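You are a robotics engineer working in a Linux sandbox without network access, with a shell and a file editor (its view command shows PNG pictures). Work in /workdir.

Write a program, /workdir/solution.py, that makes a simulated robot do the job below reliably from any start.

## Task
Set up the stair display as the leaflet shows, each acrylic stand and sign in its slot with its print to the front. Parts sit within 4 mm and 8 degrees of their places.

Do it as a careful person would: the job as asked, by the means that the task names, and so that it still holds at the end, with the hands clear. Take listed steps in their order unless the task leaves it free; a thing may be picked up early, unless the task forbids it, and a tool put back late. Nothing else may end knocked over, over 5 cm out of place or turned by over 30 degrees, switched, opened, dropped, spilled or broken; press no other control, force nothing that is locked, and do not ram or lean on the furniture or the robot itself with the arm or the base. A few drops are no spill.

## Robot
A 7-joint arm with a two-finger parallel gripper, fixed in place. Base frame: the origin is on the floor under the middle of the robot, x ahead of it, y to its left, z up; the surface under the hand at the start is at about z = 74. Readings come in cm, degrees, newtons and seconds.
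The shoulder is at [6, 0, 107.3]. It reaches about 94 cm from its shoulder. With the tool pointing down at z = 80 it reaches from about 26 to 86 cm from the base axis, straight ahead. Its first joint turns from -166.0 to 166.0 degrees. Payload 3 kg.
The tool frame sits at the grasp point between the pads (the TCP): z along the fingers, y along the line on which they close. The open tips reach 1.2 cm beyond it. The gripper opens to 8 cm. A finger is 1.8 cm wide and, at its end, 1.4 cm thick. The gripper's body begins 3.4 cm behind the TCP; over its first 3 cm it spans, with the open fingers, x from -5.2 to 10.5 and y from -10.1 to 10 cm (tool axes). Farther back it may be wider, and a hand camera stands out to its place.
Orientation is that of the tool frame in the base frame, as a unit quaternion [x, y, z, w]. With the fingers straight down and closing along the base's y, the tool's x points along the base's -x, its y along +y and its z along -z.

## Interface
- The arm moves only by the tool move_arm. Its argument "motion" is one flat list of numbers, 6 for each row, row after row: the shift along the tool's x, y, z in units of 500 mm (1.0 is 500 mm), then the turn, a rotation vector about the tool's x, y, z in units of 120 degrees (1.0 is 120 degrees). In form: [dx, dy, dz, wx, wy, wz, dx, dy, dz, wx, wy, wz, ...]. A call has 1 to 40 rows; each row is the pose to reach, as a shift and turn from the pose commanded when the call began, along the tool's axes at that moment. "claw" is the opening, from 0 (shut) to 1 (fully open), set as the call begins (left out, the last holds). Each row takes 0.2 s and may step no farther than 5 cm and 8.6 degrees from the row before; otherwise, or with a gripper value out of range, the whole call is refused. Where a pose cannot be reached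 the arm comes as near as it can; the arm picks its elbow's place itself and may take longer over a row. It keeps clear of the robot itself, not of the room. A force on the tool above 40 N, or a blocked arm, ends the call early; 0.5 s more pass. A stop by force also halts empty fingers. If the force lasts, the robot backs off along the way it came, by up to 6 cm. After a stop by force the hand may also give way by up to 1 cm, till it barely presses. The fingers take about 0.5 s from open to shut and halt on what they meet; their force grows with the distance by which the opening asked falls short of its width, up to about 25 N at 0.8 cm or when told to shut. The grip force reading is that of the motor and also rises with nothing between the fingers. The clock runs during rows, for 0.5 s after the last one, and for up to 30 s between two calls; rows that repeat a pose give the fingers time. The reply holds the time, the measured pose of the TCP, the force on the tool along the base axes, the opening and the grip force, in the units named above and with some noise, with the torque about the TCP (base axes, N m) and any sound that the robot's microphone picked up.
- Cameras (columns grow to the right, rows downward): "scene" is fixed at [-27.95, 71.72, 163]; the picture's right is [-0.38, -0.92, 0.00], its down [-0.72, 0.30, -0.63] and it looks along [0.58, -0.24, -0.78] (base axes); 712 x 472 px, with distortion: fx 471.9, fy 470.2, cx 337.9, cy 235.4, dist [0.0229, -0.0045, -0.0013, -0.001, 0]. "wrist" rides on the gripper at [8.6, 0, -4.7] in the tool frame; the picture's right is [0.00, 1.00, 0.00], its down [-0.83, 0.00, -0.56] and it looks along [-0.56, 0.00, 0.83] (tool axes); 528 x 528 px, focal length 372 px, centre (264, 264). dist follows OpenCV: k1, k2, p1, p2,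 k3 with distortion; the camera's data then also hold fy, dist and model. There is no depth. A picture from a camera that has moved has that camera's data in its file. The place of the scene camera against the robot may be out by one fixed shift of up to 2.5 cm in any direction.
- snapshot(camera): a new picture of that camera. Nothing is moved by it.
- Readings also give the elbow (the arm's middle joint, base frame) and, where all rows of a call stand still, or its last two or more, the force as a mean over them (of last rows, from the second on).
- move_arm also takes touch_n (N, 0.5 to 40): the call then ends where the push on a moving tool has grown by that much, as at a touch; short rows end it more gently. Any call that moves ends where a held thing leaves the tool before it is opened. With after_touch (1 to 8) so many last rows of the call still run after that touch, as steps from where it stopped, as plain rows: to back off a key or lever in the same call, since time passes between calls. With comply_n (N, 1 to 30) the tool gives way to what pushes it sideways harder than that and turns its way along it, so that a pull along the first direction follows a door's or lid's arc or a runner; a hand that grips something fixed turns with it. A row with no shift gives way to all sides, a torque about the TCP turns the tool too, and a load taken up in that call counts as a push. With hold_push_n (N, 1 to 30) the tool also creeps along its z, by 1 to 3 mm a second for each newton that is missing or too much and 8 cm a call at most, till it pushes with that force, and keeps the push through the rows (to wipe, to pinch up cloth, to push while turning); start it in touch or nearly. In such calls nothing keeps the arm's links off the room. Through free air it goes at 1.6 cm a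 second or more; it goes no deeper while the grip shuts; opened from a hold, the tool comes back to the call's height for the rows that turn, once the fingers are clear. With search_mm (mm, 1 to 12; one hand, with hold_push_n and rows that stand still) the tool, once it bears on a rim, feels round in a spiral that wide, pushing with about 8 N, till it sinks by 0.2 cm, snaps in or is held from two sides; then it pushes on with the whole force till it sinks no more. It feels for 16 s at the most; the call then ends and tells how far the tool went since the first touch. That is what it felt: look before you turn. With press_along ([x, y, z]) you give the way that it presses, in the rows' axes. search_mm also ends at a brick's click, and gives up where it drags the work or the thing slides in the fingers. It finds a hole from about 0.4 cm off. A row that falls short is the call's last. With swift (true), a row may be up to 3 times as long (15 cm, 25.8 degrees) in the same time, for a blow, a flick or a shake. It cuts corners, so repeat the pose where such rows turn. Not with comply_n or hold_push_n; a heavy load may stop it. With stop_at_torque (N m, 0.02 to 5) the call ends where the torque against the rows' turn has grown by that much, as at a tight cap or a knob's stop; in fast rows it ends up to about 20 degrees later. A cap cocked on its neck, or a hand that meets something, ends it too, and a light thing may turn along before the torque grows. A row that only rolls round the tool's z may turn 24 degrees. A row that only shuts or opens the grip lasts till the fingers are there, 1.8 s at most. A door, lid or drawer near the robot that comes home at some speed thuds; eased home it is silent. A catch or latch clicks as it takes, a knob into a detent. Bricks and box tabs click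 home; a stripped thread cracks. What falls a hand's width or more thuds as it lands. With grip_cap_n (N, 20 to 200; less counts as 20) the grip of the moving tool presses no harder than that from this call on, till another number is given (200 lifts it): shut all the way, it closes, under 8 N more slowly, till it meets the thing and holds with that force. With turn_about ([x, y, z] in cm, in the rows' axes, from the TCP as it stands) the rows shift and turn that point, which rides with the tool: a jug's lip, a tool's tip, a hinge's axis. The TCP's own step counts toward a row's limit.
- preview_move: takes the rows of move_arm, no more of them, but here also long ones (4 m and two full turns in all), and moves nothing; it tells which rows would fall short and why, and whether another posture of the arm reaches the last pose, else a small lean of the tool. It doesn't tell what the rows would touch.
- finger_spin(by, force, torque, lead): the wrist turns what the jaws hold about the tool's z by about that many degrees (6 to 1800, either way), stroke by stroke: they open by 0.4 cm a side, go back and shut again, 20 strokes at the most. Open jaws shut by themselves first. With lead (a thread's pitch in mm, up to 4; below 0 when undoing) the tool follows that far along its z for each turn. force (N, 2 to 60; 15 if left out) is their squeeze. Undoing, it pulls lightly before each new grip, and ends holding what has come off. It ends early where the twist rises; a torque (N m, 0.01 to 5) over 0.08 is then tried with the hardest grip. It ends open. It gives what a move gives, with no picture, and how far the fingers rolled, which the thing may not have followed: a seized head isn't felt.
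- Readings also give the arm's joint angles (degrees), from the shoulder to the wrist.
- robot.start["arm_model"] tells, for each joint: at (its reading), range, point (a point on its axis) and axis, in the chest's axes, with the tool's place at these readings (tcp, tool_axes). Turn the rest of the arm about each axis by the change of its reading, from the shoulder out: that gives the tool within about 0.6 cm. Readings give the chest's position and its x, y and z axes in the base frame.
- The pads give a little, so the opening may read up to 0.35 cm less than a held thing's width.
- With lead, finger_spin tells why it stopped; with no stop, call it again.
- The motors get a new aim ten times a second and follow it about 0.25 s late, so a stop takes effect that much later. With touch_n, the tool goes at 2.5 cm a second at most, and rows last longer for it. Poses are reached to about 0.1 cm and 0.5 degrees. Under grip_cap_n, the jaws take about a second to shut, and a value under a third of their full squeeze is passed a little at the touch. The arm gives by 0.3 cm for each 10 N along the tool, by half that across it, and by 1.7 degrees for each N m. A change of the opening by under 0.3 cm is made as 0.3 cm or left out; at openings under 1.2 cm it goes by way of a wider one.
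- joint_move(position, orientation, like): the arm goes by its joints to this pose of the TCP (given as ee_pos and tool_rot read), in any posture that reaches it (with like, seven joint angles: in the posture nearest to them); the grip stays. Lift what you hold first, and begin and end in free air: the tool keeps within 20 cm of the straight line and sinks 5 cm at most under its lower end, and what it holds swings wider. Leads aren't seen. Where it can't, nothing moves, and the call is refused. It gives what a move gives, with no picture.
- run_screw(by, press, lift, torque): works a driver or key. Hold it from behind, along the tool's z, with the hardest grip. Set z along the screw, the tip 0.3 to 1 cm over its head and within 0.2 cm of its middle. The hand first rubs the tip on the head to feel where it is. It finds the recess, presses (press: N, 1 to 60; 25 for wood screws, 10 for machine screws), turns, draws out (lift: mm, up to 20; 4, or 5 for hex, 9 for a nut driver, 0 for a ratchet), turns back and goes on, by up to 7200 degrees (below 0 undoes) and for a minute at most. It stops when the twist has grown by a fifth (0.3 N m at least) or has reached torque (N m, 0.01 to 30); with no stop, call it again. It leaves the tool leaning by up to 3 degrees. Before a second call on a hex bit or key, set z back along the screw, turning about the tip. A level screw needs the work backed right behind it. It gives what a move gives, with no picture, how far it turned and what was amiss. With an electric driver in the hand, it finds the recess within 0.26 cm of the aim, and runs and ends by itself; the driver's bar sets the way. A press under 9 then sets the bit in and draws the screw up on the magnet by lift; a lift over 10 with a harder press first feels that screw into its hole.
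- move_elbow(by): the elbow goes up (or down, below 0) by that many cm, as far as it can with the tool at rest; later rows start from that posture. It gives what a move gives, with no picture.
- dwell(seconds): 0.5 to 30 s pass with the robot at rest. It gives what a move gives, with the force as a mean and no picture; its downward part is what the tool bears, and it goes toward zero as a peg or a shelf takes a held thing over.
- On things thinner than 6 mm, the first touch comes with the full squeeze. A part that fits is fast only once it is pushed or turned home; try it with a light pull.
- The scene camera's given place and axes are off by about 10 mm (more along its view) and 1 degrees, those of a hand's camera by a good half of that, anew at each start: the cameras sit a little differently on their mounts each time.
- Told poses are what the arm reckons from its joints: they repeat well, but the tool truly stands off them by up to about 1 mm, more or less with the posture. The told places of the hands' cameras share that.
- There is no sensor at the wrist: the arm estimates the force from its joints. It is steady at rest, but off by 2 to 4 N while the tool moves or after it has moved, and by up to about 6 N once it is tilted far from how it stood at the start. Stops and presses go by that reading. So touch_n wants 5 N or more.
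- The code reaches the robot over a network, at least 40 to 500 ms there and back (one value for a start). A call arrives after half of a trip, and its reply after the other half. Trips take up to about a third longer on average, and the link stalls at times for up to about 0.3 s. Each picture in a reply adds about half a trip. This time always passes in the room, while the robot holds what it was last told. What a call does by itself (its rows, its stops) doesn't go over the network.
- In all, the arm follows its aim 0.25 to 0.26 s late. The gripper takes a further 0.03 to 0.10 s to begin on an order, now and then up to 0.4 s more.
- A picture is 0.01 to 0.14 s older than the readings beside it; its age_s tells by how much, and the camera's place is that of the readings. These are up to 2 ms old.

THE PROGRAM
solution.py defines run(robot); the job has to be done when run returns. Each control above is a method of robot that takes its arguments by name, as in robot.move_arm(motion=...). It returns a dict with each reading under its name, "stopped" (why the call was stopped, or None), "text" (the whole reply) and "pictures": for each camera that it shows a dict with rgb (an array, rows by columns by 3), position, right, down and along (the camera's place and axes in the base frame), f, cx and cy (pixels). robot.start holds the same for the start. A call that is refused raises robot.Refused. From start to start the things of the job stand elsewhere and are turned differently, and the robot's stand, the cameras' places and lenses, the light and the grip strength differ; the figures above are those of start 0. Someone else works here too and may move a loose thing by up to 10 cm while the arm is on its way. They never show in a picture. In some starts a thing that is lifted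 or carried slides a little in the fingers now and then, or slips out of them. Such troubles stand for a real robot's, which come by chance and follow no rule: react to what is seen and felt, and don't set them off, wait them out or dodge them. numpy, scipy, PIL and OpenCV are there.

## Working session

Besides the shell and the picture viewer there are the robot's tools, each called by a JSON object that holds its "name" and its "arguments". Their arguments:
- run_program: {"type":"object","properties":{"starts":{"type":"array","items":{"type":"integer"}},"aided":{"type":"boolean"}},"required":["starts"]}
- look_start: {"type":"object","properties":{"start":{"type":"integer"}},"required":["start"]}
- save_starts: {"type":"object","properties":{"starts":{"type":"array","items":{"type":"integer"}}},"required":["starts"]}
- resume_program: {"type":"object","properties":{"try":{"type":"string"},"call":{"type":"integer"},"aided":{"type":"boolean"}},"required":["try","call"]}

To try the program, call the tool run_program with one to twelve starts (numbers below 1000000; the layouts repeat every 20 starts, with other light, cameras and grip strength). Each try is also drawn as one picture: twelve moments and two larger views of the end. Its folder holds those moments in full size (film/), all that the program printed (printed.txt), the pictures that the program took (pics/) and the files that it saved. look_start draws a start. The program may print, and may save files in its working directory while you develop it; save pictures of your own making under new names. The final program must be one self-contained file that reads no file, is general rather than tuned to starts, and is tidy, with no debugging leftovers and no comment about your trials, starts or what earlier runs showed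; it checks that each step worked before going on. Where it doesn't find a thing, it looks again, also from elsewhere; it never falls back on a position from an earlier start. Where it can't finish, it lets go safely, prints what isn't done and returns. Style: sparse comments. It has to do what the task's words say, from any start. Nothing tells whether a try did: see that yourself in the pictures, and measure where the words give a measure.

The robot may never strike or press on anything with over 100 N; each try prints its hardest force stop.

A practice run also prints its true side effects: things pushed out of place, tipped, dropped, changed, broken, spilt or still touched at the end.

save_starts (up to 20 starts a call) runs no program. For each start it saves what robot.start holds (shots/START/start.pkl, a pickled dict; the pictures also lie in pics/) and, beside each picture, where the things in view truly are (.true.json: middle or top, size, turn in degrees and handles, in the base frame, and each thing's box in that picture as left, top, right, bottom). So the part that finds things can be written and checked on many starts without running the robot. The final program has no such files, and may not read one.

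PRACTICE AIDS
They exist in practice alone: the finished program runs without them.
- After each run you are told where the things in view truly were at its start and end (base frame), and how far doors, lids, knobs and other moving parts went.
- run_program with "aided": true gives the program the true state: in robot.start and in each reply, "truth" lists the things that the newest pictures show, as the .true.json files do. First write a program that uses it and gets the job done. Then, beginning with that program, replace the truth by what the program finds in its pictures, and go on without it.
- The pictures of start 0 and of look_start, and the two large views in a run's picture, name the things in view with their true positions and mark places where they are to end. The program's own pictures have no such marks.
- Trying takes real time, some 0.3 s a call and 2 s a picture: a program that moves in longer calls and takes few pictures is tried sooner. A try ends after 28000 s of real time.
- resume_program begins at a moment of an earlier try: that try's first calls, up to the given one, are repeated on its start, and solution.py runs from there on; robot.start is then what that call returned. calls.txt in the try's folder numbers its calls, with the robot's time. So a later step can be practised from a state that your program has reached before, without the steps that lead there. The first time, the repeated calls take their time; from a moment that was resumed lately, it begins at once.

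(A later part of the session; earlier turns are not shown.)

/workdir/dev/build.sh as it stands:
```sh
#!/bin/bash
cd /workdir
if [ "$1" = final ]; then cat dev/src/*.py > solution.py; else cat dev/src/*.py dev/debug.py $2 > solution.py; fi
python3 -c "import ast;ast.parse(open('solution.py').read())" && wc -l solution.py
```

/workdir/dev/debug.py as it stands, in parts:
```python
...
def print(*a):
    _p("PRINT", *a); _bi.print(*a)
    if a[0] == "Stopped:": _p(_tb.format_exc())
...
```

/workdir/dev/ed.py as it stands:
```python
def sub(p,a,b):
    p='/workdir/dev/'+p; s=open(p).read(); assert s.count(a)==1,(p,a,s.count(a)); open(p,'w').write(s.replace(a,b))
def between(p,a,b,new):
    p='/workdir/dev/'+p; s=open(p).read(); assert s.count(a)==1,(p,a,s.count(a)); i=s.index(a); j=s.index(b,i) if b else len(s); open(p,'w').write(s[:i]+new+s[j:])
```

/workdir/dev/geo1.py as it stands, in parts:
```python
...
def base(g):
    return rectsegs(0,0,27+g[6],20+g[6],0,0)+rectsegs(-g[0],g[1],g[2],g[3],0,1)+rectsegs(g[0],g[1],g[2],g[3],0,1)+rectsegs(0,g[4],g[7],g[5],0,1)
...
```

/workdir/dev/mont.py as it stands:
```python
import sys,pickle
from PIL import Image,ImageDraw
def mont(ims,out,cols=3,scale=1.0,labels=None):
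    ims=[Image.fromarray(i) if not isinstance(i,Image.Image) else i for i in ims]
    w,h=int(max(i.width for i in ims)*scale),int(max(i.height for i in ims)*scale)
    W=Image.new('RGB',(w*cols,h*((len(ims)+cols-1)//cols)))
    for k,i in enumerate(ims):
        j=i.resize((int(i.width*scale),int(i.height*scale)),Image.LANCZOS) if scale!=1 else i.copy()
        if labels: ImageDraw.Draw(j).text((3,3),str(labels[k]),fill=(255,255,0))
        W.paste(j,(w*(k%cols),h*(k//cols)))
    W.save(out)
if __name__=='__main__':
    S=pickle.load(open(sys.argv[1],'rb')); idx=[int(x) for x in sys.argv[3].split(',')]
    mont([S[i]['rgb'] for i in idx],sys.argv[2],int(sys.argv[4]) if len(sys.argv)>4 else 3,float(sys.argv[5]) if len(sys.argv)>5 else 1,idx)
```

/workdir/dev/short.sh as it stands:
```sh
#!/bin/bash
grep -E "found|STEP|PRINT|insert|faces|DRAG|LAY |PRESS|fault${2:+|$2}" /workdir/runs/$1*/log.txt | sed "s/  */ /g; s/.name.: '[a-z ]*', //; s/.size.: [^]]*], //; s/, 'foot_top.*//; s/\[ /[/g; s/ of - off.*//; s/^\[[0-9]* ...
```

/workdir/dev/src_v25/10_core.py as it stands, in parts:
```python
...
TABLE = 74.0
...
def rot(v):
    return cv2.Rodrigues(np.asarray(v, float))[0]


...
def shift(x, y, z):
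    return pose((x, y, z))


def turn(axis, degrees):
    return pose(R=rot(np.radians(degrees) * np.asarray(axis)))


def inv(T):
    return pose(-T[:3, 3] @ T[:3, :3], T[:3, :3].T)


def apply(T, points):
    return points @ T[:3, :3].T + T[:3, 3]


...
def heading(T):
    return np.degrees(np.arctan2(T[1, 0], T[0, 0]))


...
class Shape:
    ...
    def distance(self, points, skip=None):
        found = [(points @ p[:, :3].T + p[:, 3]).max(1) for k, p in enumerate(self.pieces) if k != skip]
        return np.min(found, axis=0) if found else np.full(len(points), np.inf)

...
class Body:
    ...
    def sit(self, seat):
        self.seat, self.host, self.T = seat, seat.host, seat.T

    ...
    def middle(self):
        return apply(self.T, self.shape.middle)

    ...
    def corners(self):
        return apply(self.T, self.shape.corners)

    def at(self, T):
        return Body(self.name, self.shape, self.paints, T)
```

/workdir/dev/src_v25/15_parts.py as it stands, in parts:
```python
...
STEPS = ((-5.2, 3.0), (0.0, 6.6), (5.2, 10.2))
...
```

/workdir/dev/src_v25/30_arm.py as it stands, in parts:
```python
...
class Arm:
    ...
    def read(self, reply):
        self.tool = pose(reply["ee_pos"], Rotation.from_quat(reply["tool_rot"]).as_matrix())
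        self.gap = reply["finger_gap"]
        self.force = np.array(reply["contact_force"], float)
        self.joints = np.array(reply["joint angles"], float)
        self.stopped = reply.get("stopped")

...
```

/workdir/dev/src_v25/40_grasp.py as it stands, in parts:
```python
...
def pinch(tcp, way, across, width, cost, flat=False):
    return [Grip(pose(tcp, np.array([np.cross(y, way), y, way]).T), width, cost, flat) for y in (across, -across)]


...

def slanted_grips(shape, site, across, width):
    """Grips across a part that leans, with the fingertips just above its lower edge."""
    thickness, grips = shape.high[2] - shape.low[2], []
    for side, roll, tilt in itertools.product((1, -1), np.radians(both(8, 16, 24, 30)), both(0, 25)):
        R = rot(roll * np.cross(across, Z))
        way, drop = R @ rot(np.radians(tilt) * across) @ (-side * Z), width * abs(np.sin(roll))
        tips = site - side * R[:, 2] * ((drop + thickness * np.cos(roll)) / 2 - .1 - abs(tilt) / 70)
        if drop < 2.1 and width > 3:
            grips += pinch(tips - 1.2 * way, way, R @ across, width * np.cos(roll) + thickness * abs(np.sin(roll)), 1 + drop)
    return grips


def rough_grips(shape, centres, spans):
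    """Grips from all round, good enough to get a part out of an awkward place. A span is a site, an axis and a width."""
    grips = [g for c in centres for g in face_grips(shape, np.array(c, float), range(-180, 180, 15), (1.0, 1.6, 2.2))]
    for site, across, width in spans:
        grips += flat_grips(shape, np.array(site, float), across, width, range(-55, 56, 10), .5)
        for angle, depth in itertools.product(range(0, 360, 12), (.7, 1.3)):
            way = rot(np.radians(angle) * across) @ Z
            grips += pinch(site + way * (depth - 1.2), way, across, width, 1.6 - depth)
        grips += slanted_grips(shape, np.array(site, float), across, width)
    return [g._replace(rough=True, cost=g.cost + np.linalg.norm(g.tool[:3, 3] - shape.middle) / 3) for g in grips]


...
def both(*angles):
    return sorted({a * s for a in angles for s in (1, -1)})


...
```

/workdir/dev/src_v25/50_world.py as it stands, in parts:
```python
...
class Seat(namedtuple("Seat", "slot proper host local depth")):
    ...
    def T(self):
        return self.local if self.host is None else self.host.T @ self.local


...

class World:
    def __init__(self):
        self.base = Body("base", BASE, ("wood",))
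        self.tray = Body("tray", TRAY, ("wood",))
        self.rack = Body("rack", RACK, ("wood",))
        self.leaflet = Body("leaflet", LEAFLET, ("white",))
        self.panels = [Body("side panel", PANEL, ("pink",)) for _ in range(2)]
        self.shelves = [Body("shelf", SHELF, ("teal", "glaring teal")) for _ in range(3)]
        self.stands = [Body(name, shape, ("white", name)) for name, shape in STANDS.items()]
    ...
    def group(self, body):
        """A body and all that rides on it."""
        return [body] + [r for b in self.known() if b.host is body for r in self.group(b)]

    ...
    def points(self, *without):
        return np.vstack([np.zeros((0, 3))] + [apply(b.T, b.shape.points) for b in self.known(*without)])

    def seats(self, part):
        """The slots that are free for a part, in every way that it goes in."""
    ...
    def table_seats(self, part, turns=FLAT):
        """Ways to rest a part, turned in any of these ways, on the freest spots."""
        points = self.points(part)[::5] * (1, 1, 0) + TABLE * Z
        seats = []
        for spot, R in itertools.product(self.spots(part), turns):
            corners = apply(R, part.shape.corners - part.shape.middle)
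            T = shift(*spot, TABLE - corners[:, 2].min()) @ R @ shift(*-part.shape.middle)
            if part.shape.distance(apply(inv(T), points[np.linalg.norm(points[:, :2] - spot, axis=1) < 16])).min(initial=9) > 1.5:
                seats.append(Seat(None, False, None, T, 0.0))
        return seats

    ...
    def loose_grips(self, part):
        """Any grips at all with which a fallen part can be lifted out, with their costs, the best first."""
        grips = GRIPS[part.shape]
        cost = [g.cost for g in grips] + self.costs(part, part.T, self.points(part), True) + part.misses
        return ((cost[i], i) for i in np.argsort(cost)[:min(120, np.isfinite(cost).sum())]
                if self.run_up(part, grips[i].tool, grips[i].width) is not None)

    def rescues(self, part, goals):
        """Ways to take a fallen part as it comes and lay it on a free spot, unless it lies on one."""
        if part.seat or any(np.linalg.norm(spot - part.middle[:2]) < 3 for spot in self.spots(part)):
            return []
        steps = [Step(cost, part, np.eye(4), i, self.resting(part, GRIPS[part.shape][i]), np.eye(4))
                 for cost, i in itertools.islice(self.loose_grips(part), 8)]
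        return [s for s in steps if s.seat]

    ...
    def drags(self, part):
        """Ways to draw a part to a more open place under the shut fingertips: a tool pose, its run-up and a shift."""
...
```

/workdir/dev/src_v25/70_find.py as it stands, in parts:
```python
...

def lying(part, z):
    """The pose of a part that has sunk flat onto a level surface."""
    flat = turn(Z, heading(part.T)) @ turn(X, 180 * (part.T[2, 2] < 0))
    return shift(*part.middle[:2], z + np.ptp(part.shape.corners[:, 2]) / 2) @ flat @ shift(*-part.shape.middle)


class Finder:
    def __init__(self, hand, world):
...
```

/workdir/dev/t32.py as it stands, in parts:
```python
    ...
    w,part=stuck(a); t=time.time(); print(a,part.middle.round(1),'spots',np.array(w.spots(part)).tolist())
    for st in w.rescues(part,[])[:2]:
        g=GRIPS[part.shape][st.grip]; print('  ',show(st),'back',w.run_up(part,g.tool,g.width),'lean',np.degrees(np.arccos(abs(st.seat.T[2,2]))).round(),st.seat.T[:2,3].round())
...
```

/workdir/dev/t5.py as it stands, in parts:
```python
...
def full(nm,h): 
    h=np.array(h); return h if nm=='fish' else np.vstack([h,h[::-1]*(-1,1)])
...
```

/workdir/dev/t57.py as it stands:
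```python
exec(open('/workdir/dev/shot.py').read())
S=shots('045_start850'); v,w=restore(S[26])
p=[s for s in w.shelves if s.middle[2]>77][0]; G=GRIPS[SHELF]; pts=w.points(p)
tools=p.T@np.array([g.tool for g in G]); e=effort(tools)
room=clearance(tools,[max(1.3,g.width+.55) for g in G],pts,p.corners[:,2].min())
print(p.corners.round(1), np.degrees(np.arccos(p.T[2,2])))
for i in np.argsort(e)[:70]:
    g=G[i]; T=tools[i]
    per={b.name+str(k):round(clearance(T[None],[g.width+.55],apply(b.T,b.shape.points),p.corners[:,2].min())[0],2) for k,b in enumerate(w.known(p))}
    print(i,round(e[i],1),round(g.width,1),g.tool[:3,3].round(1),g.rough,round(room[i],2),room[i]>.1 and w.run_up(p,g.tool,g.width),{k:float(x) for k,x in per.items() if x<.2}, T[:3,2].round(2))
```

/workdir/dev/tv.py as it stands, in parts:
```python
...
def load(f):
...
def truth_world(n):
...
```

```bash
cd /workdir && python3 dev/t57.py 2>&1 | head -60; dev/short.sh 045_start850 | head -70
```

```text
[[55.2 32.2 78.7]
 [55.8 32.3 79.5]
 [58.8 32.6 76.2]
 [59.4 32.7 77. ]
 [58.   6.8 78.7]
 [58.6  6.8 79.5]
 [61.6  7.2 76.2]
 [62.2  7.2 77. ]] 34.441911805103956
1161 0.1 4.4 [-3.   0.  -0.5] True 0.0 False {'base0': 0.0} [-0.18 -0.02 -0.98]
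1641 0.1 4.4 [ 7.   0.  -0.5] True 0.0 False {'base0': 0.0} [-0.18 -0.02 -0.98]
1881 0.1 4.4 [11.   0.  -0.5] True 0.0 False {'base0': 0.0, 'side panel5': 0.0} [-0.18 -0.02 -0.98]
681 0.1 4.4 [-11.    0.   -0.5] True 0.0 False {'base0': 0.0, 'side panel4': 0.0} [-0.18 -0.02 -0.98]
921 0.1 4.4 [-7.   0.  -0.5] True 0.0 False {'base0': 0.0} [-0.18 -0.02 -0.98]
1880 0.1 4.4 [11.   0.  -0.5] True 0.0 False {'base0': 0.0, 'side panel5': 0.0} [-0.18 -0.02 -0.98]
1401 0.1 4.4 [ 3.   0.  -0.5] True 0.0 False {'base0': 0.0} [-0.18 -0.02 -0.98]
1640 0.1 4.4 [ 7.   0.  -0.5] True 0.0 False {'base0': 0.0} [-0.18 -0.02 -0.98]
1400 0.1 4.4 [ 3.   0.  -0.5] True 0.0 False {'base0': 0.0} [-0.18 -0.02 -0.98]
1395 0.2 4.5 [ 3.  -0.1 -0.3] True 0.0 False {'base0': 0.0} [-0.31 -0.03 -0.95]
915 0.2 4.5 [-7.  -0.1 -0.3] True 0.0 False {'base0': 0.0} [-0.31 -0.03 -0.95]
1155 0.2 4.5 [-3.  -0.1 -0.3] True 0.0 False {'base0': 0.0} [-0.31 -0.03 -0.95]
1635 0.2 4.5 [ 7.  -0.1 -0.3] True 0.0 False {'base0': 0.0} [-0.31 -0.03 -0.95]
675 0.2 4.5 [-11.   -0.1  -0.3] True 0.0 False {'base0': 0.0, 'side panel4': 0.0} [-0.31 -0.03 -0.95]
1875 0.2 4.5 [11.  -0.1 -0.3] True 0.0 False {'base0': 0.0, 'side panel5': 0.0} [-0.31 -0.03 -0.95]
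1874 0.2 4.5 [11.  -0.1 -0.3] True 0.0 False {'base0': 0.0, 'side panel5': 0.0} [-0.31 -0.03 -0.95]
1634 0.2 4.5 [ 7.  -0.1 -0.3] True 0.0 False {'base0': 0.0} [-0.31 -0.03 -0.95]
1394 0.2 4.5 [ 3.  -0.1 -0.3] True 0.0 False {'base0': 0.0} [-0.31 -0.03 -0.95]
1160 0.2 4.4 [-3.   0.  -0.5] True 0.0 False {'base0': 0.0} [-0.18 -0.02 -0.98]
1154 0.3 4.5 [-3.  -0.1 -0.3] True 0.0 False {'base0': 0.0} [-0.31 -0.03 -0.95]
909 0.3 4.5 [-7.  -0.1 -0. ] True 0.0 False {'base0': 0.0} [-0.44 -0.05 -0.9 ]
1389 0.3 4.5 [ 3.  -0.1 -0. ] True 0.0 False {'base0': 0.0} [-0.44 -0.05 -0.9 ]
1868 0.3 4.5 [11.  -0.1 -0. ] True 0.0 False {'base0': 0.0, 'side panel5': 0.0} [-0.44 -0.05 -0.9 ]
1629 0.3 4.5 [ 7.  -0.1 -0. ] True 0.0 False {'base0': 0.0} [-0.44 -0.05 -0.9 ]
669 0.3 4.5 [-11.   -0.1  -0. ] True 0.0 False {'base0': 0.0, 'side panel4': 0.0} [-0.44 -0.05 -0.9 ]
1149 0.3 4.5 [-3.  -0.1 -0. ] True 0.0 False {'base0': 0.0} [-0.44 -0.05 -0.9 ]
1869 0.3 4.5 [11.  -0.1 -0. ] True 0.0 False {'base0': 0.0, 'side panel5': 0.0} [-0.44 -0.05 -0.9 ]
1628 0.3 4.5 [ 7.  -0.1 -0. ] True 0.0 False {'base0': 0.0} [-0.44 -0.05 -0.9 ]
679 0.4 4.4 [-11.5  -0.1  -0.3] True 0.0 False {'base0': 0.1, 'side panel4': 0.0} [-0.12 -0.44 -0.89]
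919 0.4 4.4 [-7.5 -0.1 -0.3] True 0.0 False {'base0': 0.02, 'side panel4': 0.0} [-0.12 -0.44 -0.89]
1159 0.4 4.4 [-3.5 -0.1 -0.3] True 0.0 False {'base0': 0.0} [-0.12 -0.44 -0.89]
1639 0.4 4.4 [ 6.5 -0.1 -0.3] True 0.0 False {'base0': 0.0} [-0.12 -0.44 -0.89]
1399 0.4 4.4 [ 2.5 -0.1 -0.3] True 0.03 False {'base0': 0.03} [-0.12 -0.44 -0.89]
1879 0.4 4.4 [10.5 -0.1 -0.3] True 0.0 False {'base0': 0.09, 'side panel5': 0.0} [-0.12 -0.44 -0.89]
922 0.4 4.4 [-6.5 -0.1 -0.3] True 0.0 False {'base0': 0.0} [-0.21  0.4  -0.89]
1882 0.4 4.4 [11.5 -0.1 -0.3] True 0.0 False {'base0': 0.02, 'side panel5': 0.0} [-0.21  0.4  -0.89]
1402 0.4 4.4 [ 3.5 -0.1 -0.3] True 0.0 False {'base0': 0.0} [-0.21  0.4  -0.89]
1642 0.4 4.4 [ 7.5 -0.1 -0.3] True 0.0 False {'base0': 0.03, 'side panel5': 0.0} [-0.21  0.4  -0.89]
1162 0.4 4.4 [-2.5 -0.1 -0.3] True 0.06 False {'base0': 0.06} [-0.21  0.4  -0.89]
682 0.4 4.4 [-10.5  -0.1  -0.3] True 0.0 False {'base0': 0.05, 'side panel4': 0.0} [-0.21  0.4  -0.89]
1388 0.4 4.5 [ 3.  -0.1 -0. ] True 0.0 False {'base0': 0.0} [-0.44 -0.05 -0.9 ]
920 0.4 4.4 [-7.   0.  -0.5] True 0.0 False {'base0': 0.0} [-0.18 -0.02 -0.98]
914 0.4 4.5 [-7.  -0.1 -0.3] True 0.0 False {'base0': 0.0} [-0.31 -0.03 -0.95]
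1148 0.4 4.5 [-3.  -0.1 -0. ] True 0.0 False {'base0': 0.0} [-0.44 -0.05 -0.9 ]
1393 0.5 4.5 [ 2.5 -0.1 -0.1] True 0.0 False {'base0': 0.0} [-0.24 -0.45 -0.86]
913 0.5 4.5 [-7.5 -0.1 -0.1] True 0.0 False {'base0': 0.0} [-0.24 -0.45 -0.86]
1873 0.5 4.5 [10.5 -0.1 -0.1] True 0.0 False {'base0': 0.0, 'side panel5': 0.0} [-0.24 -0.45 -0.86]
673 0.5 4.5 [-11.5  -0.1  -0.1] True 0.0 False {'base0': 0.0, 'side panel4': 0.0} [-0.24 -0.45 -0.86]
1633 0.5 4.5 [ 6.5 -0.1 -0.1] True 0.0 False {'base0': 0.0} [-0.24 -0.45 -0.86]
1153 0.5 4.5 [-3.5 -0.1 -0.1] True 0.0 False {'base0': 0.0} [-0.24 -0.45 -0.86]
1156 0.5 4.5 [-2.5 -0.1 -0.1] True 0.0 False {'base0': 0.0} [-0.33  0.39 -0.86]
1636 0.5 4.5 [ 7.5 -0.1 -0.1] True 0.0 False {'base0': 0.0} [-0.33  0.39 -0.86]
p10] STEP side panel c0.0 w5.2 tcp[5.2 9.8 0. ] tilt0/1 -> (groove, 1) True rel0.2/0 up0 
p12] insert True left 0.03
p14] STEP side panel c0.3 w5.2 tcp[5.2 9.8 -0.1] tilt10/10 -> (groove, -1) True rel0.2/0 up0 
p16] insert True left 0.0
p18] STEP shelf c0.1 w4.4 tcp[0.1 0. 0.5] tilt12/12 -> (step, 0) True rel0.0/0 up0 
p20] PRINT shelf: the shelf slipped out of the fingers
p25] faces shelf 2 [9.0, 9.0]
p25] found shelf [58.7 19.71 77.83] [-28. 25.1 -80.9] None []
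p27] STEP shelf c0.1 w4.4 tcp[0.1 0. 0.5] tilt12/15 -> None False rel0.0/0 up0 
p29] LAY [44.98 47.02 75.67] [-3.5 1.5 135. ]
p31] LAY done
p31] STEP shelf c0.3 w4.4 tcp[-0.2 0. 0.6] tilt25/15 -> None False rel0.0/0 up0 
p33] LAY [57.09 55. 77.21] [0. 10. -0.]
p35] LAY done
p35] STEP shelf c0.1 w4.4 tcp[0.1 0. 0.5] tilt12/0 -> None False rel0.0/0 up0 
p37] LAY [73. 18.9 77.64] [9.4 -9.4 89.6]
p44] faces shelf 2 [9.0, 9.0]
p44] found shelf [73. 19.05 75.68] [4.3 -3.9 90. ] None []
p44] LAY done
p44] STEP shelf c0.1 w4.4 tcp[-0.1 0. 0.5] tilt12/15 -> None False rel0.0/0 up0 
p46] LAY [45.02 49.02 75.67] [-3.5 -1.5 -135. ]
p46] PRINT shelf: the shelf slipped out of the fingers
p51] faces shelf 2 [9.0, 9.0]
p51] found shelf [56.78 55.04 74.5 ] [0. 0. 177.2] None []
p53] STEP shelf c0.1 w4.4 tcp[0.1 0. 0.5] tilt12/15 -> None False rel0.0/0 up0 
p55] LAY [45.02 49.02 75.67] [-1.2 2.8 45. ]
p57] LAY done
p57] PRINT shelf: no way to grip it
p62] faces shelf 2 [9.0, 9.0]
p62] found shelf [58.7 19.72 77.82] [-28.1 25.2 -80.9] None []
p67] faces shelf 2 [9.0, 9.0]
p67] found shelf [45. 49.04 74.5 ] [-0. -0. -135.1] None []
p72] faces shelf 2 [9.0, 9.0]
p72] found shelf [73. 19.05 75.64] [4.4 -3.7 90. ] None []
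p72] DRAG shelf False
p72] DRAG shelf False
p72] DRAG shelf False
p72] PRINT shelf: no way to grip it
p77] faces shelf 2 [9.0, 9.0]
p77] found shelf [58.7 19.71 77.83] [26.3 29.3 93.1] None []
p82] faces shelf 2 [9.0, 9.0]
p82] found shelf [44.99 49.04 74.5 ] [0. 0. 44.9] None []
p87] faces shelf 2 [9.0, 9.0]
p87] found shelf [73. 19.06 75.65] [3.8 4.3 -89.9] None []
p87] DRAG shelf False
p87] DRAG shelf False
p87] DRAG shelf False
p87] PRINT shelf: no way to grip it
p92] faces shelf 2 [9.0, 9.0]
p92] found shelf [58.7 19.7 77.81] [-28.3 25.5 -80.8] None []
p97] faces shelf 2 [9.0, 9.0]
p97] found shelf [44.98 49.05 74.5 ] [-0. -0. -135.1] None []
p102] faces shelf 2 [9.0, 9.0]
p102] found shelf [72.99 19.04 75.64] [3.8 4.4 -89.9] None []
p102] DRAG shelf False
p102] DRAG shelf False
p102] DRAG shelf False
p102] PRINT shelf: no way to grip it
p107] faces shelf 2 [9.0, 9.0]
p107] found shelf [58.68 19.7 77.81] [-28.4 25.4 -80.8] None []
p112] faces shelf 2 [9.0, 9.0]
p112] found shelf [44.98 49.03 74.5 ] [-0. -0. -135.1] None []
p117] faces shelf 2 [9.0, 9.0]
p117] found shelf [72.99 19.07 75.64] [3.8 4.4 -89.9] None []
p117] DRAG shelf False
p117] DRAG shelf False
p117] DRAG shelf False
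p117] PRINT shelf: no way to grip it
p119] PRINT Not in place: shelf, shelf, shelf, cloud, star, fish, cat, rabbit, bear, frog, bird, price, plate
```

```bash
cd /workdir/dev && cat > e90.py <<'EOF'
exec(open('ed.py').read())
between('src/40_grasp.py','def slanted_grips','def rough_grips','''def slanted_grips(shape, site, across, width):
    """Grips across a part that leans, with the fingertips just past the lower of the two edges that they meet."""
    thickness, grips = shape.high[2] - shape.low[2], []
    for side, roll, tilt in itertools.product((1, -1), np.radians(both(8, 16, 24, 30)), both(0, 25)):
        R = rot(roll * np.cross(across, Z))
        way, drop = R @ rot(np.radians(tilt) * across) @ (-side * Z), width * abs(np.sin(roll))
        offset = abs(drop - thickness * np.cos(roll))
        tips = site - side * R[:, 2] * (offset / 2 + .38 - abs(tilt) / 70)
        if offset < 1.65 and width > 3:
            grips += pinch(tips - 1.2 * way, way, R @ across, width * np.cos(roll) + thickness * abs(np.sin(roll)), 1 + drop)
    return grips


''')
sub('src/70_find.py','''def lying(part, z):
    """The pose of a part that has sunk flat onto a level surface."""
    flat = turn(Z, heading(part.T)) @ turn(X, 180 * (part.T[2, 2] < 0))
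    return shift(*part.middle[:2], z + np.ptp(part.shape.corners[:, 2]) / 2) @ flat @ shift(*-part.shape.middle)


''','')
sub('src/50_world.py','''class World:''','''def lying(part, z):
    """The pose of a part that has sunk flat onto a level surface."""
    flat = turn(Z, heading(part.T)) @ turn(X, 180 * (part.T[2, 2] < 0))
    return shift(*part.middle[:2], z + np.ptp(part.shape.corners[:, 2]) / 2) @ flat @ shift(*-part.shape.middle)


class World:''')
sub('src/50_world.py','''            if part.shape.distance(apply(inv(T), points[np.linalg.norm(points[:, :2] - spot, axis=1) < 16])).min(initial=9) > 1.5:
''','''            near = points[np.linalg.norm(points[:, :2] - spot, axis=1) < 16]
            if part.shape.distance(apply(inv(lying(part.at(T), TABLE)), near)).min(initial=9) > 1.5:
''')
sub('src/50_world.py','''        if part.seat or any(np.linalg.norm(spot''','''        if part.seat or not goals or any(np.linalg.norm(spot''')
EOF
cat ed.py; python3 e90.py && grep -n "def slanted_grips" -A16 src/40_grasp.py && cd .. && dev/build.sh && sed -i 's/w.rescues(part,\[\])/w.rescues(part,[1])/' dev/t32.py && cat dev/t33.py | head -40; cat dev/tv.py | head -20
```

```text
def sub(p,a,b):
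    p='/workdir/dev/'+p; s=open(p).read(); assert s.count(a)==1,(p,a,s.count(a)); open(p,'w').write(s.replace(a,b))
def between(p,a,b,new):
    p='/workdir/dev/'+p; s=open(p).read(); assert s.count(a)==1,(p,a,s.count(a)); i=s.index(a); j=s.index(b,i) if b else len(s); open(p,'w').write(s[:i]+new+s[j:])
98:def slanted_grips(shape, site, across, width):
99-    """Grips across a part that leans, with the fingertips just past the lower of the two edges that they meet."""
100-    thickness, grips = shape.high[2] - shape.low[2], []
101-    for side, roll, tilt in itertools.product((1, -1), np.radians(both(8, 16, 24, 30)), both(0, 25)):
102-        R = rot(roll * np.cross(across, Z))
103-        way, drop = R @ rot(np.radians(tilt) * across) @ (-side * Z), width * abs(np.sin(roll))
104-        offset = abs(drop - thickness * np.cos(roll))
105-        tips = site - side * R[:, 2] * (offset / 2 + .38 - abs(tilt) / 70)
106-        if offset < 1.65 and width > 3:
107-            grips += pinch(tips - 1.2 * way, way, R @ across, width * np.cos(roll) + thickness * abs(np.sin(roll)), 1 + drop)
108-    return grips
109-
110-
111-def rough_grips(shape, centres, spans):
112-    """Grips from all round, good enough to get a part out of an awkward place. A span is a site, an axis and a width."""
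113-    grips = [g for c in centres for g in face_grips(shape, np.array(c, float), range(-180, 180, 15), (1.0, 1.6, 2.2))]
114-    for site, across, width in spans:
2210 solution.py
# replays every logged search offline: python3 dev/t33.py runglob...
exec(open('/workdir/dev/shot.py').read())
import re,ast
def bare_of(S):
    k=[j for j,s in enumerate(S) if s['poses'][0] is not None][0]
    V=[restore(dict(s,mount=S[-1]['mount'],balance=S[-1]['balance']))[0] for s in S[:k]]; w0=restore(S[k+6])[1]
    chart=Chart(V,TABLE,(-95,-95),(100,95))
    ground = np.maximum(cv2.blur(chart.of("table"), (5, 5)), maximum_filter(1 - chart.free_of(w0.known()), 9))
    inner = cv2.erode(ground, cv2.getStructuringElement(cv2.MORPH_ELLIPSE, (29, 29)))
    return chart.low + 2 * np.argwhere(inner[::4, ::4] > .4)
for d in sorted(sum([glob.glob('/workdir/runs/'+a+'*') for a in sys.argv[1:]],[])):
    if not __import__('os').path.exists(d+'/shots.pkl'): continue
    L=open(d+'/log.txt').read().split('\n'); S=None
    for j,l in enumerate(L):
        m=re.search(r'p(\d+)\] SEARCH (.*?) \[(.*?)\]',l)
        if not m or not ('slipped' in L[j-1] or 'let go' in L[j-1]): continue
        f=next((x for x in L[j:] if 'found '+m[2] in x),None)
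        t=f and re.search(r"'centre': (\[.*?\])",f)
        if not t: continue
        if S is None: S=pickle.load(open(d+'/shots.pkl','rb')); bare=bare_of(S)
        i=int(m[1]); V=[restore(s)[0] for s in S[i:i+3]]; w=restore(S[i+2])[1]; w.bare=bare
        part=[p for p in w.parts if p.name==m[2] and p.T is None][0]; c=np.array([float(x) for x in m[3].split()]); t0=time.time()
        T,q=Finder(None,w).pose_from(part,V,c,14+part.shape.radius/2)
        print(d[-12:],m[2],i,None if T is None else (apply(T,part.shape.middle)-ast.literal_eval(t[1])).round(1),round(q,2),T is not None and (round(heading(T)),re.search(r"'yaw': (.*?),",f)[1],round(print_side(part.at(T),V,w.known()),1)),round(time.time()-t0,1),flush=True)
import sys,pickle,numpy as np,cv2,time
src=''.join(open('/workdir/dev/src/'+f).read() for f in sorted(__import__('os').listdir('/workdir/dev/src')) if f.endswith('.py'))
exec(compile(src,'src','exec'))
sys.path.insert(0,'/workdir/dev')
from mont import mont
def overlay(view,bodies,others=(),scale=2,fitres=None):
    im=cv2.resize(np.clip(view.rgb,0,255).astype(np.uint8),None,fx=scale,fy=scale,interpolation=cv2.INTER_CUBIC)
    for b in bodies:
        p,n,r=visible_edges(view,b,[o for o in (*others,*bodies) if o is not b])
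        if not len(p): continue
        sc,ex=edge_scores(view,b.paints,p,n,r,4); q=(sc*np.exp(-(np.clip(ex,-9,9)/1.3)**2)).max(1)
        for u,k in zip(view.project(p),q):
            cv2.circle(im,tuple((((u+.5)*scale-.5)*16).round().astype(int).tolist()),16,(0,255,0) if k>.5 else (255,255,0) if k>.2 else (255,0,0),-1,cv2.LINE_AA,4)
    return im
import glob
def load(f):
    S=pickle.load(open(f,'rb')); t=[t for p in S for t in p['truth'] if t['name']=='display base'][0]
    base=Body('base',BASE,['wood'],pose(np.add(t['centre'],(0,0,1.1)))@turn(Z,t['yaw']))
    V=[View(p) for p in S]
    M=np.mean([inv(p['tool'])@v.told for v,p in zip(V,S)],0); M=pose(M[:3,3],rot(rotvec(M)))
```

```bash
cd /workdir && grep -n "def truth_world" -A28 dev/tv.py; cat > dev/t58.py <<'EOF'
# coverage of rest poses of a shelf dropped on the display
exec(open('/workdir/dev/shot.py').read())
W=pickle.load(open('/tmp/worlds.pkl','rb'))
def setup(n,k):
    w=truth_world(n); w.bare=W[n][1]
    for a,side in zip(w.panels,(-1,1)): a.sit(next(s for s in w.seats(a) if s.proper and s.slot==('groove',side)))
    for j in range(k): a=w.shelves[j]; a.sit(next(s for s in w.seats(a) if s.slot==('step',j)))
    return w
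def rests(k):
    w=setup(0,k); P=np.vstack([apply(inv(w.base.T)@b.T,b.shape.points) for b in w.group(w.base)])[:,1:]
    P=np.vstack([P,np.c_[np.arange(-20,20,.1),np.full(400,-2.2)]]); P=np.unique(P.round(1),axis=0)
    ys=np.arange(-20,20,.1); H=np.array([P[abs(P[:,0]-y)<.11,1].max() for y in ys])
    rim=np.vstack([np.c_[np.linspace(-2.2,2.2,45),np.full(45,s)] for s in (-.5,.5)]+[np.c_[np.full(11,s),np.linspace(-.5,.5,11)] for s in (-2.2,2.2)])
    out=[]
    for y in np.arange(-12,13,1.):
        A=np.arange(-90,90,3); z=[]
        for a in np.radians(A):
            q=rim@np.array([[np.cos(a),np.sin(a)],[-np.sin(a),np.cos(a)]]); z.append((np.interp(y+q[:,0],ys,H)-q[:,1]).max())
        z=np.array(z)
        for i in range(len(A)):
            if z[i]<=np.roll(z,-i)[[-3,-2,-1,1,2,3]].min() and abs(y-STEPS[k][0]-1)<8 and z[i]<STEPS[k][1]+2: out.append((y,z[i],A[i]))
    return out
for k in range(3):
    R=rests(k); worlds={n:setup(n,k) for n in map(int,sys.argv[1:])}
    for y,z,a in R:
        res=[]
        for n,w in worlds.items():
            p=w.shelves[k]; p.T=w.base.T@shift(0,y,z)@turn(X,a)@shift(0,0,.5)
            g=next(w.loose_grips(p),None); res.append('--' if g is None else round(g[0]))
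        print(k,y,round(z,1),a,*res,flush=True)
EOF
(timeout 550 python3 dev/t58.py 10 3 7 > /tmp/a.txt & timeout 550 python3 dev/t58.py 0 8 15 > /tmp/b.txt; wait); paste /tmp/a.txt <(cut -d' ' -f5- /tmp/b.txt) | column -c 200
```

```text
27:def truth_world(n):
28-    T=[]
29-    for f in glob.glob(f'/workdir/shots/{n}/pics/*.true.json'):
30-        d=json.load(open(f)); d=d if isinstance(d,list) else d.get('things',d)
31-        T+=[t for t in d if not any(t['name']==u['name'] and t['centre']==u['centre'] for u in T)]
32-    w=World(); P=lambda t,z: pose((*t['centre'][:2],z))@turn(Z,t['yaw'])
33-    g=lambda s:[t for t in T if s in t['name']]
34-    w.base.T=P(g('display base')[0],76.2); w.tray.T=P(g('frog')[0],76)@shift(0,3,0)
35-    ps=g('panel'); a=P(ps[0],76.2)
36-    if len(ps)>1: a[:2,3]=np.mean([p['centre'][:2] for p in ps],0)
37-    else: a=a@shift(0,-3,0)
38-    w.rack.T=a
39-    for p,s in zip(w.panels,(-1,1)): p.sit([q for q in w.seats(p) if q.slot==('rack',s)][0])
40-    for s,t in zip(w.shelves,g('shelf')): s.T=P(t,75)
41-    for s in w.shelves:
42-        if s.T is None: s.T=w.shelves[0].T@shift(0,-7,0)
43-    for k,nm in enumerate(['bear','star','cat','fish','frog','cloud','bird','rabbit','price']):
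44-        p=[s for s in w.stands if s.name==nm][0]; p.sit([q for q in w.seats(p) if q.slot==('tray',k)][0])
45-    w.plate.sit([q for q in w.seats(w.plate) if q.slot=='tray'][0])
46-    return w
47-def show(st):
48-    g=GRIPS[st.part.shape][st.grip]; T=st.seat.T@st.release@g.tool; A=st.part.T@st.take@g.tool
49-    return f"{st.part.name[:6]} c{st.cost:.1f} w{g.width:.1f} tcp{g.tool[:3,3].round(1)} tilt{np.degrees(np.arccos(-A[2,2])):.0f}/{np.degrees(np.arccos(-T[2,2])):.0f} {st.seat.slot} rel{st.release[1,3]:.1f}/{np.degrees(rotvec(st.release)[0]):.0f}"bash: column: command not found
```

```bash
cd /workdir && paste /tmp/a.txt <(cut -d' ' -f5- /tmp/b.txt) | paste - - 
```

```text
0 -12.0 0.0 -90 4 -- 4	4 4 4	0 -12.0 -0.2 -51 6 -- --	-- 6 6
0 -12.0 1.1 -36 -- -- --	-- -- --	0 -12.0 -0.6 33 -- -- --	-- -- --
0 -11.0 0.0 -90 4 5 4	4 4 4	0 -11.0 2.0 -66 2 -- 2	2 2 2
0 -11.0 -0.2 48 -- -- --	-- -- --	0 -10.0 2.2 -90 2 2 2	2 2 2
0 -10.0 0.5 0 0 1 0	0 0 0	0 -9.0 2.2 -90 2 2 2	2 2 2
0 -9.0 2.2 -75 2 -- 2	2 2 2	0 -9.0 0.5 0 0 0 0	0 0 0
0 -9.0 0.8 15 0 4 0	0 0 0	0 -8.0 2.2 -90 2 2 2	2 2 2
0 -8.0 2.2 -75 2 -- 2	2 2 2	0 -8.0 3.3 -54 3 4 3	3 3 3
0 -8.0 1.5 27 3 4 3	3 3 3	0 -8.0 2.0 57 4 5 3	3 3 3
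0 -8.0 2.2 72 3 2 2	2 2 2	0 -7.0 3.8 -78 2 3 2	2 2 2
0 -7.0 3.6 -57 3 4 3	3 3 3	0 -7.0 3.8 -39 1 1 1	1 1 1
0 -7.0 1.9 36 4 4 4	4 4 4	0 -6.0 3.8 -90 2 2 2	2 2 2
0 -6.0 4.6 -69 2 5 2	2 2 2	0 -6.0 2.6 33 2 4 2	2 2 2
0 -5.0 4.8 -90 2 2 2	2 2 2	0 -5.0 3.1 0 0 0 0	0 0 0
0 -4.0 4.8 -90 2 2 2	2 2 2	0 -4.0 3.1 0 0 0 0	0 0 0
0 -3.0 3.7 -66 2 6 2	2 2 2	0 -3.0 4.5 42 1 4 1	1 1 1
0 -3.0 4.8 78 2 2 2	2 2 2	1 -6.0 4.8 -90 2 2 2	2 2 2
1 -6.0 3.1 0 0 0 0	0 0 0	1 -5.0 4.8 -90 2 2 2	2 2 2
1 -5.0 3.1 0 0 0 0	0 0 0	1 -4.0 4.8 -90 2 2 2	2 2 2
1 -4.0 3.1 0 0 0 0	0 0 0	1 -3.0 4.8 -90 2 2 2	2 2 2
1 -3.0 4.8 -66 2 6 2	2 2 2	1 -3.0 6.8 -45 1 1 1	1 1 1
1 -3.0 4.5 42 4 4 3	3 4 3	1 -2.0 7.3 -72 2 2 2	2 2 2
1 -2.0 5.2 66 3 3 2	2 2 2	1 -2.0 5.2 84 2 2 2	2 2 2
1 -1.0 7.4 -90 2 2 2	2 2 2	1 -1.0 8.1 -66 2 3 2	2 2 2
1 -1.0 6.1 33 1 3 1	1 1 1	1 0.0 8.4 -87 2 2 2	2 2 2
1 0.0 6.7 21 0 0 0	0 0 0	1 1.0 8.4 -90 2 2 2	2 2 2
1 1.0 6.7 0 0 0 0	0 0 0	1 2.0 7.4 -60 2 3 2	2 2 2
1 2.0 8.0 42 1 3 1	1 1 1	1 2.0 8.4 87 2 2 2	2 2 2
1 3.0 7.4 -90 2 2 2	2 2 2	2 -1.0 8.4 -90 2 2 2	2 2 2
2 -1.0 6.7 0 0 0 0	0 0 0	2 0.0 8.4 -90 2 2 2	2 2 2
2 0.0 6.7 0 0 0 0	0 0 0	2 1.0 8.4 -90 2 2 2	2 2 2
2 1.0 6.7 0 0 0 0	0 0 0	2 2.0 8.4 -90 2 2 2	2 2 2
2 2.0 8.3 -57 3 3 3	3 3 3	2 2.0 10.1 -45 1 1 1	1 1 1
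2 2.0 8.0 42 4 3 3	3 3 3	2 3.0 8.4 -90 2 2 2	2 2 2
2 3.0 10.9 -69 2 2 2	2 2 2	2 3.0 10.1 -18 0 0 0	0 0 0
2 3.0 8.4 69 3 3 2	2 2 2	2 4.0 11.0 -90 2 2 2	2 2 2
2 4.0 11.6 -57 2 2 2	2 2 2	2 4.0 9.5 33 1 1 1	1 1 1
2 5.0 12.0 -78 2 2 2	2 2 2	2 5.0 10.2 30 1 1 1	1 1 1
2 6.0 12.0 -90 2 2 2	2 2 2	2 6.0 10.3 0 0 0 0	0 0 0
2 7.0 12.0 -90 2 2 2	2 2 2	2 7.0 10.3 0 0 0 0	0 0 0
2 8.0 11.0 -90 2 2 2	2 2 2	2 8.0 11.0 -72 2 2 2	2 2 2
2 8.0 9.9 -27 1 1 0	0 0 0	2 8.0 11.8 69 3 3 2	2 2 2
2 9.0 11.0 -90 2 2 2	2 2 2	2 9.0 9.4 -27 1 1 0	0 0 0
2 9.0 10.8 57 3 3 3	3 3 3	2 10.0 2.2 -90 2 2 2	2 3 2
2 10.0 10.8 66 3 3 2	3 2 2	2 11.0 0.0 -90 10 10 --	10 -- 10
2 11.0 -0.2 -51 -- -- --	-- -- --	2 11.0 9.9 36 1 1 1	1 1 1
2 11.0 2.0 66 3 3 2	3 3 2	2 12.0 0.0 -90 6 6 --	6 -- 6
2 12.0 -0.6 -33 -- -- --	-- -- --	2 12.0 1.1 36 -- -- --	-- -- --
2 12.0 -0.2 51 6 -- 6	6 6 6	
```

```bash
cd /workdir && cat > dev/t59.py <<'EOF'
exec(open('/workdir/dev/t58.py').read().split('def rests')[0])
for n in map(int,sys.argv[1:]):
    for k,y,z,a in ((0,-12.15,-.6,33),(0,-11.85,-.2,48),(2,12.15,-.6,-33),(0,-12.4,-1.7,0),(2,12.4,-1.7,0)):
        w=setup(n,k); p=w.shelves[k]; p.T=w.base.T@shift(0,y,z)@turn(X,a)@shift(0,0,.5); t=time.time()
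        d=next(w.drags(p),None); g=next(w.loose_grips(p),None)
        print(n,k,y,a,g and round(g[0]),d and (apply(inv(p.T),d[0][:3,3]).round(1),d[1],(d[2]@w.base.T[:3,:3]).round(1)),round(time.time()-t))
EOF
(python3 dev/t59.py 10 3 7 > /tmp/a.txt & python3 dev/t59.py 0 8 15 > /tmp/b.txt; wait); cat /tmp/a.txt /tmp/b.txt; python3 dev/res.py 045_start850 27 "(0,0,0)" "shelf"; cat dev/res.py
```

```text
10 0 -12.15 33 None (array([ 0. , -0.1,  1. ]), 0, array([-5.3, -7.3,  0. ])) 0
10 0 -11.85 48 None (array([0. , 0.2, 0.8]), 0, array([-5.3, -7.3,  0. ])) 0
10 2 12.15 -33 None None 0
10 0 -12.4 0 None (array([ 0. , -0.7,  1.2]), 0, array([-5.3, -7.3,  0. ])) 0
10 2 12.4 0 None None 0
3 0 -12.15 33 None None 0
3 0 -11.85 48 None None 0
3 2 12.15 -33 None (array([ 0. , -1.4,  1. ]), 0, array([0.7, 6. , 0. ])) 0
3 0 -12.4 0 None None 0
3 2 12.4 0 None (array([ 0. , -0.7,  1.2]), 0, array([-5.5,  7.1,  0. ])) 1
7 0 -12.15 33 None (array([ 0. , -0.1,  1. ]), 0, array([ 8.4, -3.2,  0. ])) 0
7 0 -11.85 48 None (array([0. , 0.2, 0.8]), 0, array([ 5.6, -2.2,  0. ])) 0
7 2 12.15 -33 None (array([ 0.6, -1.1,  1. ]), 0, array([0.9, 9. , 0. ])) 0
7 0 -12.4 0 None None 1
7 2 12.4 0 None (array([ 0.6, -0.4,  1.2]), 0, array([0.9, 9. , 0. ])) 1
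0 0 -12.15 33 None (array([ 0. , -0.1,  1. ]), 0, array([-1.1, -2.8,  0. ])) 0
0 0 -11.85 48 None (array([0. , 0.2, 0.8]), 0, array([-0.3, -3. ,  0. ])) 0
0 2 12.15 -33 None (array([1.4, 0.3, 1. ]), 0, array([-2.8,  1.1,  0. ])) 1
0 0 -12.4 0 None (array([ 0. , -0.7,  1.2]), 0, array([-1.1, -2.8,  0. ])) 1
0 2 12.4 0 None None 0
8 0 -12.15 33 None None 0
8 0 -11.85 48 None None 0
8 2 12.15 -33 None (array([ 0. , -1.4,  1. ]), 0, array([-2.6,  1.5,  0. ])) 1
8 0 -12.4 0 None None 0
8 2 12.4 0 None (array([ 0. , -0.7,  1.2]), 0, array([-2.6,  1.5,  0. ])) 1
15 0 -12.15 33 None (array([0.6, 0.2, 1. ]), 0, array([ 7.7, -4.6,  0. ])) 0
15 0 -11.85 48 None (array([0.6, 0.5, 0.8]), 0, array([ 7.7, -4.6,  0. ])) 0
15 2 12.15 -33 None (array([ 0. , -1.4,  1. ]), 0, array([-4.4,  7.9,  0. ])) 0
15 0 -12.4 0 None (array([ 0.6, -0.4,  1.2]), 0, array([ 7.7, -4.6,  0. ])) 1
15 2 12.4 0 None (array([ 0. , -0.7,  1.2]), 0, array([-4.4,  7.9,  0. ])) 0
2219 solution.py
call 80 []
# python3 dev/res.py run pic [extra hook] : builds solution.py that goes on from that picture of that run; prints the call to resume from
import base64,subprocess
exec(open('/workdir/dev/shot.py').read())
run,i=sys.argv[1],int(sys.argv[2]); S=shots(run); k=[j for j,s in enumerate(S) if s['poses'][0] is not None][0]
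V=[restore(dict(s,mount=S[-1]['mount'],balance=S[-1]['balance']))[0] for s in S[:k]]; w0=restore(S[k+6])[1]
chart=Chart(V,TABLE,(-95,-95),(100,95))
ground = np.maximum(cv2.blur(chart.of("table"), (5, 5)), maximum_filter(1 - chart.free_of(w0.known()), 9))
inner = cv2.erode(ground, cv2.getStructuringElement(cv2.MORPH_ELLIPSE, (29, 29)))
s=S[i-1]; nx=S[min(i,len(S)-1)]
st=dict(bare=(chart.low + 2 * np.argwhere(inner[::4, ::4] > .4)).tolist(),mount=s['mount'].tolist(),balance=np.array(s['balance']).tolist(),
  poses=[None if T is None else T.tolist() for T in s['poses']],seats=[x and (x[0],x[2].tolist()) for x in s['seats']],last=(s['tool'][:3,3] if len(sys.argv)<4 else np.array(eval(sys.argv[3]),float)).tolist())
open('/tmp/hook.py','w').write('_st='+repr(st)+'''
def _survey(self):
    w=self.world; self.hand.mount=np.array(_st['mount']); self.hand.balance=np.float32(_st['balance']); w.bare=np.array(_st['bare'])
    for b,T in zip(w.bodies,_st['poses']): b.T=None if T is None else np.array(T); b.last=np.array(_st['last']) if T is None else None
    for p,s in zip(w.parts,_st['seats']):
        if s: p.sit(min([q for q in w.seats(p) if q.slot==s[0]],key=lambda q:abs(q.local-np.array(s[1])).max()))
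    if _only: GOALS[:]=[g for g in GOALS if g[0] in _only or all(w.holder(x) and w.holder(x).seat.proper for x in g[1])]
Finder.survey=_survey
_only='''+repr(sys.argv[4].split(',') if len(sys.argv)>4 else None)+'\n')
subprocess.run(['dev/build.sh','dev','/tmp/hook.py']); print('call',s['call'],[b.name for b,T in zip(World().bodies,s['poses']) if T is None])
```

{"name": "resume_program", "arguments": {"try": "045_start850", "call": 80}}

```text
start 850: the program ran to its end; ended at 376 s after 106 calls; force stops 0; side effects: none; picture: runs/046_start850/film.png
truly, at the start (base frame, cm): display base middle [51.3, 18.6, 75.1], turned 96.0 degrees; stepped side panel middle [71.8, 40.5, 80.6], turned -86.0 degrees; stepped side panel middle [77.8, 40.9, 80.6], turned -86.0 degrees; slotted shelf middle [42.1, 53.4, 74.5], turned -84.0 degrees; slotted shelf middle [50.7, 54.4, 74.5], turned -89.0 degrees; slotted shelf middle [62.0, 49.0, 74.5], turned -87.0 degrees; frog acrylic stand middle [60.4, -12.7, 77.9], turned -95.0 degrees; price sign middle [67.2, -21.3, 77.7], turned -95.0 degrees; bird acrylic stand middle [68.5, -5.4, 77.7], turned -95.0 degrees; cat acrylic stand middle [52.3, -20.1, 78.0], turned -95.0 degrees; rabbit acrylic stand middle [67.8, -13.3, 78.3], turned -95.0 degrees; bear acrylic stand middle [53.5, -4.2, 77.9], turned -95.0 degrees; cloud acrylic stand middle [59.7, -20.7, 77.7], turned -95.0 degrees; star acrylic stand middle [52.9, -12.1, 78.0], turned -95.0 degrees; fish acrylic stand middle [61.0, -4.8, 77.7], turned -95.0 degrees; name plate middle [75.1, -13.9, 77.0], turned -95.0 degrees
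truly, at the end (base frame, cm): display base middle [51.3, 18.6, 75.1], turned 96.0 degrees; stepped side panel middle [48.9, 29.3, 80.4], turned -174.0 degrees; stepped side panel middle [51.4, 7.8, 80.4], turned -174.0 degrees; slotted shelf middle [55.6, 19.2, 78.3], turned -84.0 degrees; slotted shelf middle [50.4, 18.6, 81.9], turned 96.0 degrees; slotted shelf middle [45.2, 18.0, 85.5], turned -84.0 degrees; frog acrylic stand middle [60.4, -12.7, 77.9], turned -95.0 degrees; price sign middle [67.2, -21.3, 77.7], turned -95.0 degrees; bird acrylic stand middle [68.5, -5.4, 77.7], turned -95.0 degrees; cat acrylic stand middle [52.3, -20.1, 78.0], turned -95.0 degrees; rabbit acrylic stand middle [67.8, -13.3, 78.3], turned -95.0 degrees; bear acrylic stand middle [53.5, -4.2, 77.9], turned -95.0 degrees; cloud acrylic stand middle [59.7, -20.7, 77.7], turned -95.0 degrees; star acrylic stand middle [52.9, -12.1, 78.0], turned -95.0 degrees; fish acrylic stand middle [61.0, -4.8, 77.7], turned -95.0 degrees; name plate middle [75.1, -13.9, 77.0], turned -95.0 degrees
shelf: the shelf slipped out of the fingers
The display is set up.
```

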